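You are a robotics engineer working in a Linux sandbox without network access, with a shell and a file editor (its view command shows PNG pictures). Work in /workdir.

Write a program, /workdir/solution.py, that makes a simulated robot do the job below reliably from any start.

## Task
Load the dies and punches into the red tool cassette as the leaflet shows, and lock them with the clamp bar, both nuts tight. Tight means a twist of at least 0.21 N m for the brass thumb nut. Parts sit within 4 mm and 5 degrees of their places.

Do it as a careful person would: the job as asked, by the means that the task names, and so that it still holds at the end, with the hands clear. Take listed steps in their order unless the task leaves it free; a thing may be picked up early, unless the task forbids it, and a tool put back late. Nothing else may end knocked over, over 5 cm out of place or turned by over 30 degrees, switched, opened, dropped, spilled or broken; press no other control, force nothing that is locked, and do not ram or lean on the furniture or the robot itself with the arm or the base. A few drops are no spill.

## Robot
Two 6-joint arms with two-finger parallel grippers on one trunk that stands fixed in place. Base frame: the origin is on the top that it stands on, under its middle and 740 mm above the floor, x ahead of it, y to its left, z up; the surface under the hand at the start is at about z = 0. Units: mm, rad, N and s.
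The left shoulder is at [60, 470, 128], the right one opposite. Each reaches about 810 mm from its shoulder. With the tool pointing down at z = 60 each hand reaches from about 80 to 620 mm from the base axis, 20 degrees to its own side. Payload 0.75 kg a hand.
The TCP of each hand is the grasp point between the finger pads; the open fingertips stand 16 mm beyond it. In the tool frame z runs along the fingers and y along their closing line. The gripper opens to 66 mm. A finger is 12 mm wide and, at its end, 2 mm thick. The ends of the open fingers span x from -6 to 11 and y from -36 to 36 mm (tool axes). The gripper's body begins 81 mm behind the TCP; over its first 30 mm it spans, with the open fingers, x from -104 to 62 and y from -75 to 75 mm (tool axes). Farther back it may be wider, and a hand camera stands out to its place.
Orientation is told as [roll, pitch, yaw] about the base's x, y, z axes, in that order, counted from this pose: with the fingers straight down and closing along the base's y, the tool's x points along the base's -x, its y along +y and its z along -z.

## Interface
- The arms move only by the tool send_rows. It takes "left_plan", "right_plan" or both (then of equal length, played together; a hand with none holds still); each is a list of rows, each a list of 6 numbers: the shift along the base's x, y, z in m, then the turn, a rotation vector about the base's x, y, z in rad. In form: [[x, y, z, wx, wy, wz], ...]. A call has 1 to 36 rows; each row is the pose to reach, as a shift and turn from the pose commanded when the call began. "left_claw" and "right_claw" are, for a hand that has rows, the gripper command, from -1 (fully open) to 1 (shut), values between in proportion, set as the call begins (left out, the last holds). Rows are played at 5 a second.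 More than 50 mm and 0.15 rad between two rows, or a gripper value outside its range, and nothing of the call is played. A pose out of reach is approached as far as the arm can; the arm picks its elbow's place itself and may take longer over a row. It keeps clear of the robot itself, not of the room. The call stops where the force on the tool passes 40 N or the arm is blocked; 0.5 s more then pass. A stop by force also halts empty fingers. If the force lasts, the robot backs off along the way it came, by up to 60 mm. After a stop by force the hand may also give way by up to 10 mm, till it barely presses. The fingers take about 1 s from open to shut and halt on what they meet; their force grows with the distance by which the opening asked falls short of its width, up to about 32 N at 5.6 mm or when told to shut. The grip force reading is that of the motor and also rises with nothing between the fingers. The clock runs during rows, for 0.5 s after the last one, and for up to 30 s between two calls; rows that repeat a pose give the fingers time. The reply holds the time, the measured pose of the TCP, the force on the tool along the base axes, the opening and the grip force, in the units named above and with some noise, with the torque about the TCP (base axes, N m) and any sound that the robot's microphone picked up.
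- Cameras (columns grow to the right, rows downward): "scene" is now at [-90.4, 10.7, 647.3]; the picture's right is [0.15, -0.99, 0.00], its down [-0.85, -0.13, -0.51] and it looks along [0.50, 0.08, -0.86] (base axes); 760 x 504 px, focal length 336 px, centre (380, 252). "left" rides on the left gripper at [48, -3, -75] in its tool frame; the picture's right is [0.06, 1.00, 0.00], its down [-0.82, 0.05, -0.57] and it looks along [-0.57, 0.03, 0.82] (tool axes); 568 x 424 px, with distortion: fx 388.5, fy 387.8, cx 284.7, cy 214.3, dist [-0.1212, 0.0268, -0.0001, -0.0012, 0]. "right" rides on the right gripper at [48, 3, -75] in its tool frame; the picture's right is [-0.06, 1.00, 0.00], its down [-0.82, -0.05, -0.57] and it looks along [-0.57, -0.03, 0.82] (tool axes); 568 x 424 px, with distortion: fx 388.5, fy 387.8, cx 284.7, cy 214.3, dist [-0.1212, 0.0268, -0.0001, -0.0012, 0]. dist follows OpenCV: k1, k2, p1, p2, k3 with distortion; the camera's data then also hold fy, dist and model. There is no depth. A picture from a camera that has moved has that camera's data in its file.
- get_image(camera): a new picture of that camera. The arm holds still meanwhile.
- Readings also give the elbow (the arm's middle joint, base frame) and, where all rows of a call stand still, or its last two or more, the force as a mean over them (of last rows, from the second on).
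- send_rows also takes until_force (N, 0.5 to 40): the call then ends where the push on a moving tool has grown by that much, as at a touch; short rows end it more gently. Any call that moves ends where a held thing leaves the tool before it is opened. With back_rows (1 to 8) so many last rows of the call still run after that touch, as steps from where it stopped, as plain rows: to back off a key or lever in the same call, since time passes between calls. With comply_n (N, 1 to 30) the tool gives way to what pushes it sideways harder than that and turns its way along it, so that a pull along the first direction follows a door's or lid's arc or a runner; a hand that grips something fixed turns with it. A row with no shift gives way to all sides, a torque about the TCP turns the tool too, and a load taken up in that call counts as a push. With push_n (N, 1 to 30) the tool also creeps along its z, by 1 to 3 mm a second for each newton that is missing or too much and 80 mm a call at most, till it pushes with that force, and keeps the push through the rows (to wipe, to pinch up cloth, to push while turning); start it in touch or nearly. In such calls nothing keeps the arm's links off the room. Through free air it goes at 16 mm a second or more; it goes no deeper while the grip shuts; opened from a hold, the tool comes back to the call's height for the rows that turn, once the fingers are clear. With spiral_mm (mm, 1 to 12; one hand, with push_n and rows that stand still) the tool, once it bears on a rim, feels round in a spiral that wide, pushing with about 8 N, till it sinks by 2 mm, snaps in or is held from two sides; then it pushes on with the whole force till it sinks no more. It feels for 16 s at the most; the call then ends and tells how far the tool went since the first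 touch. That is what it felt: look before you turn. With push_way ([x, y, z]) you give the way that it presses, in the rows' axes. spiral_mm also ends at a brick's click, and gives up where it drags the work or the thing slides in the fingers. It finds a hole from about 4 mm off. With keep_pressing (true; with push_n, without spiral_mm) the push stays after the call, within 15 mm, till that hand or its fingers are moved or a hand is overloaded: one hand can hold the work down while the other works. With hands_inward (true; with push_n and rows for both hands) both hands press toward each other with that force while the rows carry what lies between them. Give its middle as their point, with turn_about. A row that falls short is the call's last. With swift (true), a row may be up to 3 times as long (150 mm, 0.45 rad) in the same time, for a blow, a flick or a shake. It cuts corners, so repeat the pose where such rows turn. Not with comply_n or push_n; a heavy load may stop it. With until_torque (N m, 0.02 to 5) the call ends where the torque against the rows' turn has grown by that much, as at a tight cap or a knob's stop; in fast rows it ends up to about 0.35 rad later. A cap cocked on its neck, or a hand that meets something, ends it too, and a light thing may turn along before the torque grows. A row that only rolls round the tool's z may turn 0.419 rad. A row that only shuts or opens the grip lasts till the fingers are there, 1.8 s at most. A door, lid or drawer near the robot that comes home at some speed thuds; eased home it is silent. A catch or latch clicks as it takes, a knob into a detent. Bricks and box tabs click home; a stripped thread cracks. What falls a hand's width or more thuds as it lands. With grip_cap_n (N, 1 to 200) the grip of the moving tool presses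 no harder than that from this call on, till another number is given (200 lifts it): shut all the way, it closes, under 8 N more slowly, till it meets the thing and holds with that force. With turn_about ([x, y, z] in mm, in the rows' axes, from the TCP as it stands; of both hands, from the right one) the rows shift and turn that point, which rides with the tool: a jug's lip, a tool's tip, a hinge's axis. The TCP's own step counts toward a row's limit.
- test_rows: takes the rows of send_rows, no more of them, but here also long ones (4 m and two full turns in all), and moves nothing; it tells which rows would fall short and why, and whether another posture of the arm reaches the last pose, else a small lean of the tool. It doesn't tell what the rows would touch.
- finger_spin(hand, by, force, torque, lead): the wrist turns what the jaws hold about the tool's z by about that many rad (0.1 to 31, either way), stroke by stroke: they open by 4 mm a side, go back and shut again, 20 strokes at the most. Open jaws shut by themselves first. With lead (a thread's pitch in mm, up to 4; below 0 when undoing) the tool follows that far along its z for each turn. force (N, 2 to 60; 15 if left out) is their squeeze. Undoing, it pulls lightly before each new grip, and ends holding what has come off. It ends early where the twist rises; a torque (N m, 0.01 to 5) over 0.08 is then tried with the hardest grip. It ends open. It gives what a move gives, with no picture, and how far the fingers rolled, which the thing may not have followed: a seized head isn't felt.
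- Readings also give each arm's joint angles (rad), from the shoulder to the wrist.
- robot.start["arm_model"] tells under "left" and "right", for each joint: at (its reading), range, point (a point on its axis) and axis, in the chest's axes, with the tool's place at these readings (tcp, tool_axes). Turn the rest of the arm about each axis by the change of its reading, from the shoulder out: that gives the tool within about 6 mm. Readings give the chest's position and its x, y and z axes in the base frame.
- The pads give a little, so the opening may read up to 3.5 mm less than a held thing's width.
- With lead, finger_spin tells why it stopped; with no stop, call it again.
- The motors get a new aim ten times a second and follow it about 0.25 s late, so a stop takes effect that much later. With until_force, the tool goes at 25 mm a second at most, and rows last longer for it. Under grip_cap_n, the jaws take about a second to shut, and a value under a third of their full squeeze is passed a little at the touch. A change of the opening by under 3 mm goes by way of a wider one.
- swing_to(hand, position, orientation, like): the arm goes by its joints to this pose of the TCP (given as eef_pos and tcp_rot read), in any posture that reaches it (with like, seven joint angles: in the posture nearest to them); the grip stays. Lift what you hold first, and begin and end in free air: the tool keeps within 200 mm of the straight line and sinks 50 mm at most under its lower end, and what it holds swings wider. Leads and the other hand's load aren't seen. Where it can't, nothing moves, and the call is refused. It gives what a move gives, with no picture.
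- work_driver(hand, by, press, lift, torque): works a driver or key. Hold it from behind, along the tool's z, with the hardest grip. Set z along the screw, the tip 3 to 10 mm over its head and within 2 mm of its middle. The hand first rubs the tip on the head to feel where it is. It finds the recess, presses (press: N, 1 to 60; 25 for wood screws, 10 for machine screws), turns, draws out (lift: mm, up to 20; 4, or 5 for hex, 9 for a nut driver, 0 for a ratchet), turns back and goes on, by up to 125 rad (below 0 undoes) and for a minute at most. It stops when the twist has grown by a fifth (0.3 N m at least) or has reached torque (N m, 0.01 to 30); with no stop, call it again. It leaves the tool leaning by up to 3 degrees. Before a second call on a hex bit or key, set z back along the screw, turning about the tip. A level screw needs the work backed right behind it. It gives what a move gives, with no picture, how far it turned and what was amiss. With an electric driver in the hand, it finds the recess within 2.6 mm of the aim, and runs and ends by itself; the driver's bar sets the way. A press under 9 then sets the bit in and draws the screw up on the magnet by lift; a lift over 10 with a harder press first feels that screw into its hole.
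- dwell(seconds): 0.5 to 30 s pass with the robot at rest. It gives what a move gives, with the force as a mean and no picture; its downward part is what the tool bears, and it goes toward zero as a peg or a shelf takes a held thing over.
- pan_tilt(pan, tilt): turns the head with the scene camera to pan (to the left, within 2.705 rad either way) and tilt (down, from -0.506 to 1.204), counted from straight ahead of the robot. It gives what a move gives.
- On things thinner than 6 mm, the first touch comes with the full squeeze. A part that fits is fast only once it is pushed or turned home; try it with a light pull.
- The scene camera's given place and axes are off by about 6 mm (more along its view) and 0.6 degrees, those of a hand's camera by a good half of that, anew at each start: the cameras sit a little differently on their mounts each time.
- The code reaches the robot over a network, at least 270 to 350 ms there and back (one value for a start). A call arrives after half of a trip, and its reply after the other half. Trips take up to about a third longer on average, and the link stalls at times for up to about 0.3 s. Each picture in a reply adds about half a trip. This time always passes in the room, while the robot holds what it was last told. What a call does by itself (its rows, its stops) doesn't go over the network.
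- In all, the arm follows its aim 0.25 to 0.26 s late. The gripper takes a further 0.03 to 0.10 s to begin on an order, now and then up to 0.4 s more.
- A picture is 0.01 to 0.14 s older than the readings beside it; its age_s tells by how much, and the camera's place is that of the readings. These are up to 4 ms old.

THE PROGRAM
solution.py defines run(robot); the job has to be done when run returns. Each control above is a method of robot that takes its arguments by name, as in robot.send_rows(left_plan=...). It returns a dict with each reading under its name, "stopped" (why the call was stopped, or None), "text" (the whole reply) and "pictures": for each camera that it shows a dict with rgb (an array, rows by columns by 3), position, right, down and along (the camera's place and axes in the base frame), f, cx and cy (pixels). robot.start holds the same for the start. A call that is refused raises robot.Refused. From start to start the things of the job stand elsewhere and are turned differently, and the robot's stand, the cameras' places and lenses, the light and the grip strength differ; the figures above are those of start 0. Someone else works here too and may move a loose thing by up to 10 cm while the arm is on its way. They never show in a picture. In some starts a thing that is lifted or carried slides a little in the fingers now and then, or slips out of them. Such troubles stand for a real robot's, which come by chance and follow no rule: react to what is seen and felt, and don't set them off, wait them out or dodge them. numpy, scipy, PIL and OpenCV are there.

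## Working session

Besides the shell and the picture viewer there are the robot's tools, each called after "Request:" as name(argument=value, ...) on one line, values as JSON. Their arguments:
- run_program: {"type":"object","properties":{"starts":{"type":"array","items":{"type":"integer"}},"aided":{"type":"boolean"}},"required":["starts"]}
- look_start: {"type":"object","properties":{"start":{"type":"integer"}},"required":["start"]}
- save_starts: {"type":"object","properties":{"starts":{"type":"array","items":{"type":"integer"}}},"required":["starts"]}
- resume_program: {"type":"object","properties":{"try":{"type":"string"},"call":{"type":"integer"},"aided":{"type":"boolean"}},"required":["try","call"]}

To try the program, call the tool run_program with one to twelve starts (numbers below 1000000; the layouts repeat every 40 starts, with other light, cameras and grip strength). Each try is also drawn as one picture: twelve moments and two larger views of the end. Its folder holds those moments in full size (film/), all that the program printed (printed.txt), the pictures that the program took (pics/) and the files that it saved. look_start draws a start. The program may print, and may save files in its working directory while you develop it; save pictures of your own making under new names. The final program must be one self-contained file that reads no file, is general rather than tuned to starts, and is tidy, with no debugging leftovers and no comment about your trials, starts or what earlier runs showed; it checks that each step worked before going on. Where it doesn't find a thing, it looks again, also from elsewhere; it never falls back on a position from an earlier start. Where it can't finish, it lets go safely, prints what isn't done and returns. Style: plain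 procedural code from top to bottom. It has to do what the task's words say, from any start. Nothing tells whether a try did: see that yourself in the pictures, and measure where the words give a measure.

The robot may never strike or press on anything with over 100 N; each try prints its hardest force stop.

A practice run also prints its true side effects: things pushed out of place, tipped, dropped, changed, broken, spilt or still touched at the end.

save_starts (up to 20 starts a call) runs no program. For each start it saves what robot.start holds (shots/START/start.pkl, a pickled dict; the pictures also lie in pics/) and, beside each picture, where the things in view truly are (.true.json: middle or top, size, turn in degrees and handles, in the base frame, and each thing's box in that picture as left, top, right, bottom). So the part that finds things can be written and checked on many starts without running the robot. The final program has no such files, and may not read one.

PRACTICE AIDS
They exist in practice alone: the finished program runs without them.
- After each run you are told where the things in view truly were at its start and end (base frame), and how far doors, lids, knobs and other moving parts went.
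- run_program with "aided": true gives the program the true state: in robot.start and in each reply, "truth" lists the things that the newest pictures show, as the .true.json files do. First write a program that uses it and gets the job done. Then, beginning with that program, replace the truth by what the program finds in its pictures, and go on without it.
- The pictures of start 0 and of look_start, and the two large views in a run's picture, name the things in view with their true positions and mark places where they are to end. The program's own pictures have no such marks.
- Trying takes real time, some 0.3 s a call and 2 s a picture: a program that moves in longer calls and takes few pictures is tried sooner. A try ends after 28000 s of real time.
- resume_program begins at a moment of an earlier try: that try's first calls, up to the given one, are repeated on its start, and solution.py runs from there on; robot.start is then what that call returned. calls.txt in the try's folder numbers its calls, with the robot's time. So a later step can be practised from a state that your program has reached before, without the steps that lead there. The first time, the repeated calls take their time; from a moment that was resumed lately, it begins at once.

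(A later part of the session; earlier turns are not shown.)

Request:
run_program(starts=[200,201,202,203,204,205,206,207,208,209,210,211])

```text
start 200: the program ran to its end; ended at 1742 s after 725 calls; force stops 0; side effects: none; picture: runs/038_start200/film.png
truly, at the start (base frame, mm): green-banded die middle [211.0, 476.0, 17.0], turned 12.0 degrees; red-banded die middle [323.0, 212.0, 10.0], turned -63.0 degrees; blue-banded die middle [345.0, 485.0, 17.0], turned -14.0 degrees; yellow-banded die middle [145.0, 205.0, 30.0], turned 171.0 degrees; ear punch middle [469.0, -227.0, 40.0], turned -63.0 degrees; orange-banded punch middle [452.0, -343.0, 40.0], turned -121.0 degrees; blue-banded punch middle [127.0, -145.0, 40.0], turned 12.0 degrees; ear punch middle [423.0, -149.0, 40.0], turned -160.0 degrees; clamp bar middle [409.0, 67.0, 47.0], turned -80.0 degrees; brass thumb nut middle [452.0, 264.0, 9.0], turned 44.0 degrees; brass thumb nut middle [333.0, -139.0, 9.0], turned -40.0 degrees; leaflet middle [598.0, 96.0, 133.0], turned -93.0 degrees; ring binder middle [620.0, 560.0, 159.0], turned -88.0 degrees
truly, at the end (base frame, mm): green-banded die middle [258.0, 81.0, 40.0], turned -90.0 degrees; red-banded die middle [258.0, 51.0, 40.0], turned 90.0 degrees; blue-banded die middle [258.0, 16.0, 40.0], turned 90.0 degrees; yellow-banded die middle [258.0, -25.0, 40.0], turned -90.0 degrees; ear punch middle [322.0, -27.0, 50.0], turned -90.0 degrees; orange-banded punch middle [322.0, 44.0, 50.0], turned -90.0 degrees; blue-banded punch middle [322.0, 12.0, 50.0], turned -90.0 degrees; ear punch middle [322.0, 87.0, 50.0], turned 90.0 degrees; clamp bar middle [291.0, 29.0, 79.0], turned -90.0 degrees; brass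 thumb nut middle [290.0, 148.0, 49.0], turned 115.0 degrees; brass thumb nut middle [290.0, -88.0, 49.0], turned -16.0 degrees; ring binder middle [620.0, 560.0, 159.0], turned -88.0 degrees
All parts are in the cassette and both nuts are tight.

start 201: the program ran to its end; ended at 1440 s after 616 calls; force stops 0; side effects: none; picture: runs/038_start201/film.png
truly, at the start (base frame, mm): green-banded die middle [393.0, 112.0, 30.0], turned -109.0 degrees; red-banded die middle [301.0, 349.0, 30.0], turned -32.0 degrees; blue-banded die middle [194.0, 354.0, 30.0], turned 65.0 degrees; yellow-banded die middle [413.0, 210.0, 30.0], turned 37.0 degrees; ear punch middle [94.0, -296.0, 40.0], turned 4.0 degrees; orange-banded punch middle [310.0, -503.0, 40.0], turned 116.0 degrees; blue-banded punch middle [437.0, -328.0, 40.0], turned 150.0 degrees; ear punch middle [165.0, -335.0, 40.0], turned -76.0 degrees; clamp bar middle [402.0, -123.0, 47.0], turned -88.0 degrees; brass thumb nut middle [168.0, -45.0, 9.0], turned 134.0 degrees; brass thumb nut middle [123.0, -177.0, 9.0], turned -170.0 degrees; leaflet middle [617.0, 63.0, 133.0], turned -104.0 degrees
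truly, at the end (base frame, mm): green-banded die middle [258.0, -19.0, 40.0], turned -90.0 degrees; red-banded die middle [258.0, -49.0, 40.0], turned -90.0 degrees; blue-banded die middle [258.0, -84.0, 40.0], turned -90.0 degrees; yellow-banded die middle [258.0, -125.0, 40.0], turned -90.0 degrees; ear punch middle [322.0, -13.0, 50.0], turned 90.0 degrees; orange-banded punch middle [322.0, -56.0, 50.0], turned 90.0 degrees; blue-banded punch middle [322.0, -88.0, 50.0], turned 90.0 degrees; ear punch middle [322.0, -127.0, 50.0], turned -90.0 degrees; clamp bar middle [290.0, -70.0, 79.0], turned -90.0 degrees; brass thumb nut middle [290.0, 48.0, 49.0], turned 145.0 degrees; brass thumb nut middle [290.0, -188.0, 49.0], turned -150.0 degrees; ring binder middle [620.0, 460.0, 159.0], turned -88.0 degrees
All parts are in the cassette and both nuts are tight.

start 202: the program ran to its end; ended at 1522 s after 637 calls; force stops 0; side effects: none; picture: runs/038_start202/film.png
truly, at the start (base frame, mm): green-banded die middle [113.0, 132.0, 30.0], turned 152.0 degrees; red-banded die middle [76.0, 305.0, 30.0], turned 10.0 degrees; blue-banded die middle [490.0, 332.0, 30.0], turned 103.0 degrees; yellow-banded die middle [477.0, 412.0, 30.0], turned 131.0 degrees; ear punch middle [289.0, -139.0, 40.0], turned 123.0 degrees; orange-banded punch middle [442.0, -372.0, 40.0], turned 120.0 degrees; blue-banded punch middle [514.0, -281.0, 40.0], turned 175.0 degrees; ear punch middle [148.0, -302.0, 14.0], turned 166.0 degrees; clamp bar middle [428.0, 32.0, 47.0], turned 105.0 degrees; brass thumb nut middle [109.0, 231.0, 9.0], turned 148.0 degrees; brass thumb nut middle [398.0, -176.0, 9.0], turned -46.0 degrees; leaflet middle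 [613.0, -24.0, 133.0], turned -88.0 degrees
truly, at the end (base frame, mm): green-banded die middle [258.0, 81.0, 40.0], turned 90.0 degrees; red-banded die middle [258.0, 51.0, 40.0], turned 90.0 degrees; blue-banded die middle [258.0, 16.0, 40.0], turned -90.0 degrees; yellow-banded die middle [258.0, -25.0, 40.0], turned -90.0 degrees; ear punch middle [322.0, 87.0, 50.0], turned 90.0 degrees; orange-banded punch middle [322.0, 43.0, 50.0], turned -90.0 degrees; blue-banded punch middle [322.0, 12.0, 50.0], turned -90.0 degrees; ear punch middle [322.0, -27.0, 50.0], turned -90.0 degrees; clamp bar middle [291.0, 29.0, 79.0], turned 90.0 degrees; brass thumb nut middle [290.0, 148.0, 49.0], turned -113.0 degrees; brass thumb nut middle [290.0, -88.0, 49.0], turned 28.0 degrees; ring binder middle [620.0, 560.0, 159.0], turned -88.0 degrees
All parts are in the cassette and both nuts are tight.

start 203: the program ran to its end; ended at 1612 s after 673 calls; force stops 0; side effects: none; picture: runs/038_start203/film.png
truly, at the start (base frame, mm): green-banded die middle [508.0, 247.0, 30.0], turned -86.0 degrees; red-banded die middle [324.0, 417.0, 30.0], turned -44.0 degrees; blue-banded die middle [97.0, 302.0, 30.0], turned -55.0 degrees; yellow-banded die middle [27.0, 129.0, 30.0], turned -162.0 degrees; ear punch middle [332.0, -200.0, 40.0], turned 102.0 degrees; orange-banded punch middle [125.0, -236.0, 40.0], turned 73.0 degrees; blue-banded punch middle [455.0, -284.0, 14.0], turned -113.0 degrees; ear punch middle [239.0, -480.0, 40.0], turned -82.0 degrees; clamp bar middle [435.0, 27.0, 47.0], turned -85.0 degrees; brass thumb nut middle [169.0, -99.0, 9.0], turned -61.0 degrees; brass thumb nut middle [411.0, -371.0, 9.0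], turned -73.0 degrees; leaflet middle [626.0, -108.0, 133.0], turned -100.0 degrees
truly, at the end (base frame, mm): green-banded die middle [258.0, 31.0, 40.0], turned 90.0 degrees; red-banded die middle [258.0, 1.0, 40.0], turned -90.0 degrees; blue-banded die middle [258.0, -34.0, 40.0], turned 90.0 degrees; yellow-banded die middle [258.0, -75.0, 40.0], turned -90.0 degrees; ear punch middle [322.0, 37.0, 50.0], turned 90.0 degrees; orange-banded punch middle [322.0, -6.0, 50.0], turned -90.0 degrees; blue-banded punch middle [322.0, -37.0, 50.0], turned -90.0 degrees; ear punch middle [322.0, -77.0, 50.0], turned -90.0 degrees; clamp bar middle [290.0, -21.0, 79.0], turned -90.0 degrees; brass thumb nut middle [290.0, 98.0, 49.0], turned 9.0 degrees; brass thumb nut middle [290.0, -138.0, 49.0], turned -10.0 degrees; ring binder middle [620.0, 510.0, 159.0], turned -88.0 degrees
All parts are in the cassette and both nuts are tight.

start 204: the program ran to its end; ended at 1908 s after 771 calls; force stops 0; side effects: none; picture: runs/038_start204/film.png
truly, at the start (base frame, mm): green-banded die middle [412.0, 366.0, 17.0], turned -17.0 degrees; red-banded die middle [204.0, 56.0, 30.0], turned 64.0 degrees; blue-banded die middle [180.0, 178.0, 17.0], turned 38.0 degrees; yellow-banded die middle [212.0, 430.0, 15.0], turned 108.0 degrees; ear punch middle [33.0, -211.0, 40.0], turned -60.0 degrees; orange-banded punch middle [431.0, -480.0, 40.0], turned 39.0 degrees; blue-banded punch middle [442.0, -190.0, 40.0], turned 70.0 degrees; ear punch middle [222.0, -200.0, 40.0], turned -76.0 degrees; clamp bar middle [426.0, 7.0, 47.0], turned -88.0 degrees; brass thumb nut middle [153.0, 133.0, 9.0], turned 3.0 degrees; brass thumb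 nut middle [69.0, -58.0, 9.0], turned 32.0 degrees; leaflet middle [595.0, -50.0, 133.0], turned -88.0 degrees
truly, at the end (base frame, mm): green-banded die middle [258.0, 31.0, 40.0], turned -90.0 degrees; red-banded die middle [258.0, 1.0, 40.0], turned -90.0 degrees; blue-banded die middle [258.0, -34.0, 40.0], turned 90.0 degrees; yellow-banded die middle [258.0, -74.0, 40.0], turned 89.0 degrees; ear punch middle [322.0, -77.0, 50.0], turned -90.0 degrees; orange-banded punch middle [322.0, -7.0, 50.0], turned -90.0 degrees; blue-banded punch middle [322.0, -38.0, 50.0], turned 90.0 degrees; ear punch middle [322.0, 37.0, 50.0], turned 90.0 degrees; clamp bar middle [291.0, -21.0, 79.0], turned -90.0 degrees; brass thumb nut middle [290.0, 98.0, 49.0], turned 175.0 degrees; brass thumb nut middle [290.0, -138.0, 49.0], turned -122.0 degrees; ring binder middle [620.0, 510.0, 159.0], turned -88.0 degrees
All parts are in the cassette and both nuts are tight.

start 205: the program ran to its end; ended at 1864 s after 767 calls; force stops 0; side effects: none; picture: runs/038_start205/film.png
truly, at the start (base frame, mm): green-banded die middle [406.0, 199.0, 30.0], turned -177.0 degrees; red-banded die middle [188.0, 59.0, 30.0], turned -80.0 degrees; blue-banded die middle [110.0, -44.0, 30.0], turned 179.0 degrees; yellow-banded die middle [180.0, 167.0, 30.0], turned 103.0 degrees; ear punch middle [444.0, -456.0, 14.0], turned 67.0 degrees; orange-banded punch middle [328.0, -529.0, 14.0], turned 37.0 degrees; blue-banded punch middle [309.0, -241.0, 26.0], turned 88.0 degrees; ear punch middle [194.0, -102.0, 40.0], turned -159.0 degrees; clamp bar middle [425.0, 24.0, 47.0], turned 76.0 degrees; brass thumb nut middle [427.0, 255.0, 9.0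], turned -74.0 degrees; brass thumb nut middle [222.0, -536.0, 9.0], turned 50.0 degrees; ring binder middle [620.0, 460.0, 159.0], turned -88.0 degrees
truly, at the end (base frame, mm): green-banded die middle [258.0, -19.0, 40.0], turned 90.0 degrees; red-banded die middle [258.0, -49.0, 40.0], turned -90.0 degrees; blue-banded die middle [258.0, -84.0, 40.0], turned -90.0 degrees; yellow-banded die middle [258.0, -125.0, 40.0], turned 90.0 degrees; ear punch middle [322.0, -127.0, 50.0], turned -90.0 degrees; orange-banded punch middle [322.0, -56.0, 50.0], turned -90.0 degrees; blue-banded punch middle [322.0, -86.0, 50.0], turned 90.0 degrees; ear punch middle [322.0, -13.0, 50.0], turned 90.0 degrees; clamp bar middle [291.0, -71.0, 79.0], turned 90.0 degrees; brass thumb nut middle [290.0, 48.0, 49.0], turned -14.0 degrees; brass thumb nut middle [290.0, -188.0, 49.0], turned -157.0 degrees; ring binder middle [620.0, 460.0, 159.0], turned -88.0 degrees
Setback: the ear punch has slipped out
Setback: the blue die is not where it was
All parts are in the cassette and both nuts are tight.

start 206: the program ran to its end; ended at 1506 s after 627 calls; force stops 0; side effects: none; picture: runs/038_start206/film.png
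truly, at the start (base frame, mm): green-banded die middle [37.0, 289.0, 30.0], turned -60.0 degrees; red-banded die middle [295.0, 180.0, 30.0], turned 94.0 degrees; blue-banded die middle [126.0, 234.0, 30.0], turned -116.0 degrees; yellow-banded die middle [408.0, 257.0, 30.0], turned 107.0 degrees; ear punch middle [95.0, -108.0, 40.0], turned -77.0 degrees; orange-banded punch middle [128.0, 13.0, 40.0], turned 152.0 degrees; blue-banded punch middle [376.0, -271.0, 40.0], turned 175.0 degrees; ear punch middle [237.0, -469.0, 40.0], turned -124.0 degrees; clamp bar middle [387.0, -74.0, 47.0], turned -87.0 degrees; brass thumb nut middle [341.0, 401.0, 9.0], turned -163.0 degrees; brass thumb nut middle [318.0, -206.0, 9.0], turned -3.0 degrees; leaflet middle [568.0, -83.0, 133.0], turned -100.0 degrees
truly, at the end (base frame, mm): green-banded die middle [208.0, 31.0, 40.0], turned 90.0 degrees; red-banded die middle [208.0, 1.0, 40.0], turned -90.0 degrees; blue-banded die middle [208.0, -34.0, 40.0], turned -90.0 degrees; yellow-banded die middle [208.0, -75.0, 40.0], turned 90.0 degrees; ear punch middle [272.0, 37.0, 50.0], turned 90.0 degrees; orange-banded punch middle [272.0, -6.0, 50.0], turned 90.0 degrees; blue-banded punch middle [272.0, -37.0, 50.0], turned 90.0 degrees; ear punch middle [272.0, -77.0, 50.0], turned -90.0 degrees; clamp bar middle [240.0, -19.0, 79.0], turned -90.0 degrees; brass thumb nut middle [240.0, 98.0, 49.0], turned -153.0 degrees; brass thumb nut middle [240.0, -138.0, 49.0], turned 10.0 degrees; ring binder middle [570.0, 510.0, 159.0], turned -88.0 degrees
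All parts are in the cassette and both nuts are tight.

start 207: the program ran to its end; ended at 1976 s after 806 calls; force stops 0; side effects: none; picture: runs/038_start207/film.png
truly, at the start (base frame, mm): green-banded die middle [149.0, 105.0, 30.0], turned 74.0 degrees; red-banded die middle [223.0, 487.0, 30.0], turned -134.0 degrees; blue-banded die middle [443.0, 328.0, 30.0], turned -76.0 degrees; yellow-banded die middle [429.0, 259.0, 30.0], turned 8.0 degrees; ear punch middle [259.0, -155.0, 24.0], turned -85.0 degrees; orange-banded punch middle [221.0, -427.0, 14.0], turned 143.0 degrees; blue-banded punch middle [428.0, -261.0, 40.0], turned 167.0 degrees; ear punch middle [116.0, 35.0, 40.0], turned -178.0 degrees; clamp bar middle [413.0, 40.0, 47.0], turned -88.0 degrees; brass thumb nut middle [196.0, -164.0, 9.0], turned -34.0 degrees; brass thumb nut middle [460.0, -147.0, 9.0], turned 96.0 degrees; leaflet middle [595.0, 78.0, 133.0], turned -88.0 degrees
truly, at the end (base frame, mm): green-banded die middle [258.0, 81.0, 40.0], turned 90.0 degrees; red-banded die middle [258.0, 51.0, 40.0], turned 90.0 degrees; blue-banded die middle [258.0, 16.0, 40.0], turned -90.0 degrees; yellow-banded die middle [258.0, -24.0, 40.0], turned 90.0 degrees; ear punch middle [322.0, -27.0, 50.0], turned -90.0 degrees; orange-banded punch middle [322.0, 44.0, 50.0], turned -90.0 degrees; blue-banded punch middle [322.0, 13.0, 50.0], turned -90.0 degrees; ear punch middle [322.0, 87.0, 50.0], turned 90.0 degrees; clamp bar middle [291.0, 29.0, 79.0], turned -90.0 degrees; brass thumb nut middle [290.0, -88.0, 49.0], turned -7.0 degrees; brass thumb nut middle [290.0, 148.0, 49.0], turned 98.0 degrees; ring binder middle [620.0, 560.0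, 159.0], turned -88.0 degrees
Setback: stopped in row 29 (left hand): the held thing left the tool; the commanded pose is now the measured one
Setback: stopped in row 13 (left hand): the held thing left the tool; the commanded pose is now the measured one
All parts are in the cassette and both nuts are tight.

start 208: the program ran to its end; ended at 1949 s after 787 calls; force stops 0; side effects: none; picture: runs/038_start208/film.png
truly, at the start (base frame, mm): green-banded die middle [46.0, 314.0, 30.0], turned 78.0 degrees; red-banded die middle [485.0, 512.0, 30.0], turned 68.0 degrees; blue-banded die middle [193.0, 501.0, 17.0], turned -85.0 degrees; yellow-banded die middle [444.0, 308.0, 30.0], turned 165.0 degrees; ear punch middle [96.0, -229.0, 40.0], turned -39.0 degrees; orange-banded punch middle [86.0, 86.0, 40.0], turned 20.0 degrees; blue-banded punch middle [106.0, -160.0, 40.0], turned -132.0 degrees; ear punch middle [438.0, -84.0, 40.0], turned 136.0 degrees; clamp bar middle [416.0, 113.0, 47.0], turned -85.0 degrees; brass thumb nut middle [335.0, 306.0, 9.0], turned 76.0 degrees; brass thumb nut middle [157.0, 15.0, 9.0], turned 21.0 degrees; pen pot middle [690.0, -370.0, 49.0], turned -90.0 degrees
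truly, at the end (base frame, mm): green-banded die middle [258.0, 181.0, 40.0], turned 90.0 degrees; red-banded die middle [258.0, 151.0, 40.0], turned -90.0 degrees; blue-banded die middle [258.0, 116.0, 40.0], turned 90.0 degrees; yellow-banded die middle [258.0, 76.0, 40.0], turned -90.0 degrees; ear punch middle [322.0, 74.0, 50.0], turned -90.0 degrees; orange-banded punch middle [322.0, 144.0, 50.0], turned 90.0 degrees; blue-banded punch middle [322.0, 114.0, 50.0], turned -90.0 degrees; ear punch middle [322.0, 187.0, 50.0], turned 90.0 degrees; clamp bar middle [291.0, 130.0, 79.0], turned -90.0 degrees; brass thumb nut middle [290.0, 248.0, 49.0], turned 88.0 degrees; brass thumb nut middle [290.0, 12.0, 49.0], turned 43.0 degrees; ring binder middle [620.0, 660.0, 159.0], turned -88.0 degrees
Setback: stopped in row 10 (right hand): the held thing left the tool; the commanded pose is now the measured one
Setback: stopped in row 8 (left hand): the held thing left the tool; the commanded pose is now the measured one
All parts are in the cassette and both nuts are tight.

start 209: the program ran to its end; ended at 1424 s after 625 calls; force stops 0; side effects: none; picture: runs/038_start209/film.png
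truly, at the start (base frame, mm): green-banded die middle [149.0, 99.0, 30.0], turned -39.0 degrees; red-banded die middle [260.0, 222.0, 30.0], turned -43.0 degrees; blue-banded die middle [39.0, 207.0, 30.0], turned 0.0 degrees; yellow-banded die middle [347.0, 218.0, 30.0], turned 70.0 degrees; ear punch middle [193.0, -407.0, 40.0], turned -138.0 degrees; orange-banded punch middle [409.0, -79.0, 40.0], turned 12.0 degrees; blue-banded punch middle [258.0, -150.0, 14.0], turned -109.0 degrees; ear punch middle [161.0, -1.0, 40.0], turned -96.0 degrees; clamp bar middle [445.0, 158.0, 47.0], turned 85.0 degrees; brass thumb nut middle [369.0, 31.0, 9.0], turned 93.0 degrees; brass thumb nut middle [96.0, -203.0, 9.0], turned -96.0 degrees; pen pot middle [690.0, -470.0, 49.0], turned -90.0 degrees; leaflet middle [631.0, -44.0, 133.0], turned -91.0 degrees
truly, at the end (base frame, mm): green-banded die middle [258.0, 81.0, 40.0], turned 90.0 degrees; red-banded die middle [258.0, 51.0, 40.0], turned -90.0 degrees; blue-banded die middle [258.0, 16.0, 40.0], turned 90.0 degrees; yellow-banded die middle [258.0, -25.0, 40.0], turned 90.0 degrees; ear punch middle [322.0, -27.0, 50.0], turned -90.0 degrees; orange-banded punch middle [322.0, 44.0, 50.0], turned 90.0 degrees; blue-banded punch middle [322.0, 14.0, 50.0], turned -90.0 degrees; ear punch middle [322.0, 87.0, 50.0], turned 90.0 degrees; clamp bar middle [291.0, 31.0, 79.0], turned 90.0 degrees; brass thumb nut middle [290.0, 148.0, 49.0], turned 156.0 degrees; brass thumb nut middle [290.0, -88.0, 49.0], turned -34.0 degrees; ring binder middle [620.0, 560.0, 159.0], turned -88.0 degrees
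All parts are in the cassette and both nuts are tight.

start 210: the program ran to its end; ended at 1583 s after 655 calls; force stops 0; side effects: none; picture: runs/038_start210/film.png
truly, at the start (base frame, mm): green-banded die middle [278.0, 208.0, 30.0], turned 119.0 degrees; red-banded die middle [95.0, 342.0, 30.0], turned 104.0 degrees; blue-banded die middle [102.0, 271.0, 30.0], turned 125.0 degrees; yellow-banded die middle [263.0, 493.0, 17.0], turned -165.0 degrees; ear punch middle [439.0, -171.0, 40.0], turned 127.0 degrees; orange-banded punch middle [177.0, 52.0, 40.0], turned -66.0 degrees; blue-banded punch middle [423.0, -350.0, 40.0], turned -126.0 degrees; ear punch middle [45.0, -251.0, 40.0], turned -139.0 degrees; clamp bar middle [402.0, 60.0, 47.0], turned -85.0 degrees; brass thumb nut middle [494.0, 45.0, 9.0], turned -52.0 degrees; brass thumb nut middle [292.0, -413.0, 9.0], turned -89.0 degrees; leaflet middle [636.0, -13.0, 133.0], turned -89.0 degrees
truly, at the end (base frame, mm): green-banded die middle [258.0, 81.0, 40.0], turned 90.0 degrees; red-banded die middle [258.0, 51.0, 40.0], turned -90.0 degrees; blue-banded die middle [258.0, 16.0, 40.0], turned -90.0 degrees; yellow-banded die middle [258.0, -24.0, 40.0], turned 90.0 degrees; ear punch middle [322.0, 87.0, 50.0], turned 90.0 degrees; orange-banded punch middle [322.0, 43.0, 50.0], turned 90.0 degrees; blue-banded punch middle [322.0, 13.0, 50.0], turned -90.0 degrees; ear punch middle [322.0, -27.0, 50.0], turned -90.0 degrees; clamp bar middle [291.0, 29.0, 79.0], turned -90.0 degrees; brass thumb nut middle [290.0, 148.0, 49.0], turned 144.0 degrees; brass thumb nut middle [290.0, -88.0, 49.0], turned -19.0 degrees; ring binder middle [620.0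, 560.0, 159.0], turned -88.0 degrees
All parts are in the cassette and both nuts are tight.

start 211: the program ran to its end; ended at 1449 s after 602 calls; force stops 0; side effects: none; picture: runs/038_start211/film.png
truly, at the start (base frame, mm): green-banded die middle [439.0, 189.0, 30.0], turned 31.0 degrees; red-banded die middle [486.0, 377.0, 30.0], turned -169.0 degrees; blue-banded die middle [144.0, 250.0, 30.0], turned -160.0 degrees; yellow-banded die middle [378.0, 65.0, 30.0], turned 121.0 degrees; ear punch middle [93.0, -183.0, 40.0], turned 84.0 degrees; orange-banded punch middle [369.0, -383.0, 40.0], turned 132.0 degrees; blue-banded punch middle [422.0, -6.0, 40.0], turned -7.0 degrees; ear punch middle [409.0, -83.0, 40.0], turned 71.0 degrees; clamp bar middle [123.0, 29.0, 47.0], turned -90.0 degrees; brass thumb nut middle [422.0, 292.0, 9.0], turned -22.0 degrees; brass thumb nut middle [435.0, -186.0, 9.0], turned -44.0 degrees; leaflet middle [618.0, 107.0, 133.0], turned -98.0 degrees
truly, at the end (base frame, mm): green-banded die middle [258.0, 81.0, 40.0], turned 90.0 degrees; red-banded die middle [258.0, 51.0, 40.0], turned -90.0 degrees; blue-banded die middle [258.0, 16.0, 40.0], turned -90.0 degrees; yellow-banded die middle [258.0, -25.0, 40.0], turned 90.0 degrees; ear punch middle [322.0, -27.0, 50.0], turned -90.0 degrees; orange-banded punch middle [322.0, 44.0, 50.0], turned -90.0 degrees; blue-banded punch middle [322.0, 13.0, 50.0], turned -90.0 degrees; ear punch middle [322.0, 87.0, 50.0], turned 90.0 degrees; clamp bar middle [290.0, 30.0, 79.0], turned 90.0 degrees; brass thumb nut middle [290.0, 148.0, 49.0], turned -18.0 degrees; brass thumb nut middle [290.0, -88.0, 49.0], turned 42.0 degrees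; ring binder middle [620.0, 560.0, 159.0], turned -88.0 degrees
All parts are in the cassette and both nuts are tight.
```

```bash
cd /workdir; ls; cmp solution.py main.py && echo same; wc solution.py; ls runs | tail -15
```

```text
__pycache__
an1.py
an2.py
an3.py
an4.py
an5.py
an6.py
arm0.py
arm1.py
arm2.py
ba0.py
ba1.py
ba_1.pkl
ba_T.pkl
build.sh
chk.py
crop.py
ctl0.py
d1.py
d10.py
d11.py
d12.py
d13.py
d14.py
d2.py
d3.py
d4.py
d5.py
d6.py
d7.py
d8.py
d9.py
dev2.py
devlib.py
devrun.py
dv.py
ed.py
fr0.py
fr1.py
fr2.pkl
fr2.py
fr3.py
fr4.py
geo.py
grip0.py
grip1.py
hand.pk
kin0.py
lifts.py
main.py
mkreg.py
mkworlds.py
mont.py
old
pics
rec.py
reg
replay_follow.py
runs
self0.py
self1.py
self2.py
self3.py
self4.py
self5.py
self6.py
shots
show_truth.py
show_truth2.py
showlog.py
sol_dev.py
solution.py
src
st.py
start0
surv0.py
t1.py
t2.py
t3.py
t4.py
t5.py
t6.py
t7.py
tcal.py
tcal2.py
tdrop.py
thand.py
thand_make.py
thand_sum.py
tplan.py
treg.py
tway.py
v1.py
v2.py
v3.py
v4.py
v5.py
vis0.py
worlds.pk
same
 2035 13114 99724 solution.py
037_start197
037_start198
037_start199
038_start200
038_start201
038_start202
038_start203
038_start204
038_start205
038_start206
038_start207
038_start208
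038_start209
038_start210
038_start211
```

```bash
cd /workdir; cp solution.py old/fallback_038.py; ls runs/038_start207; cat runs/038_start207/printed.txt | tail -20
```

```text
calls.txt
film
film.png
pics
printed.txt
solution.py
Setback: stopped in row 29 (left hand): the held thing left the tool; the commanded pose is now the measured one
Setback: stopped in row 13 (left hand): the held thing left the tool; the commanded pose is now the measured one
All parts are in the cassette and both nuts are tight.
```

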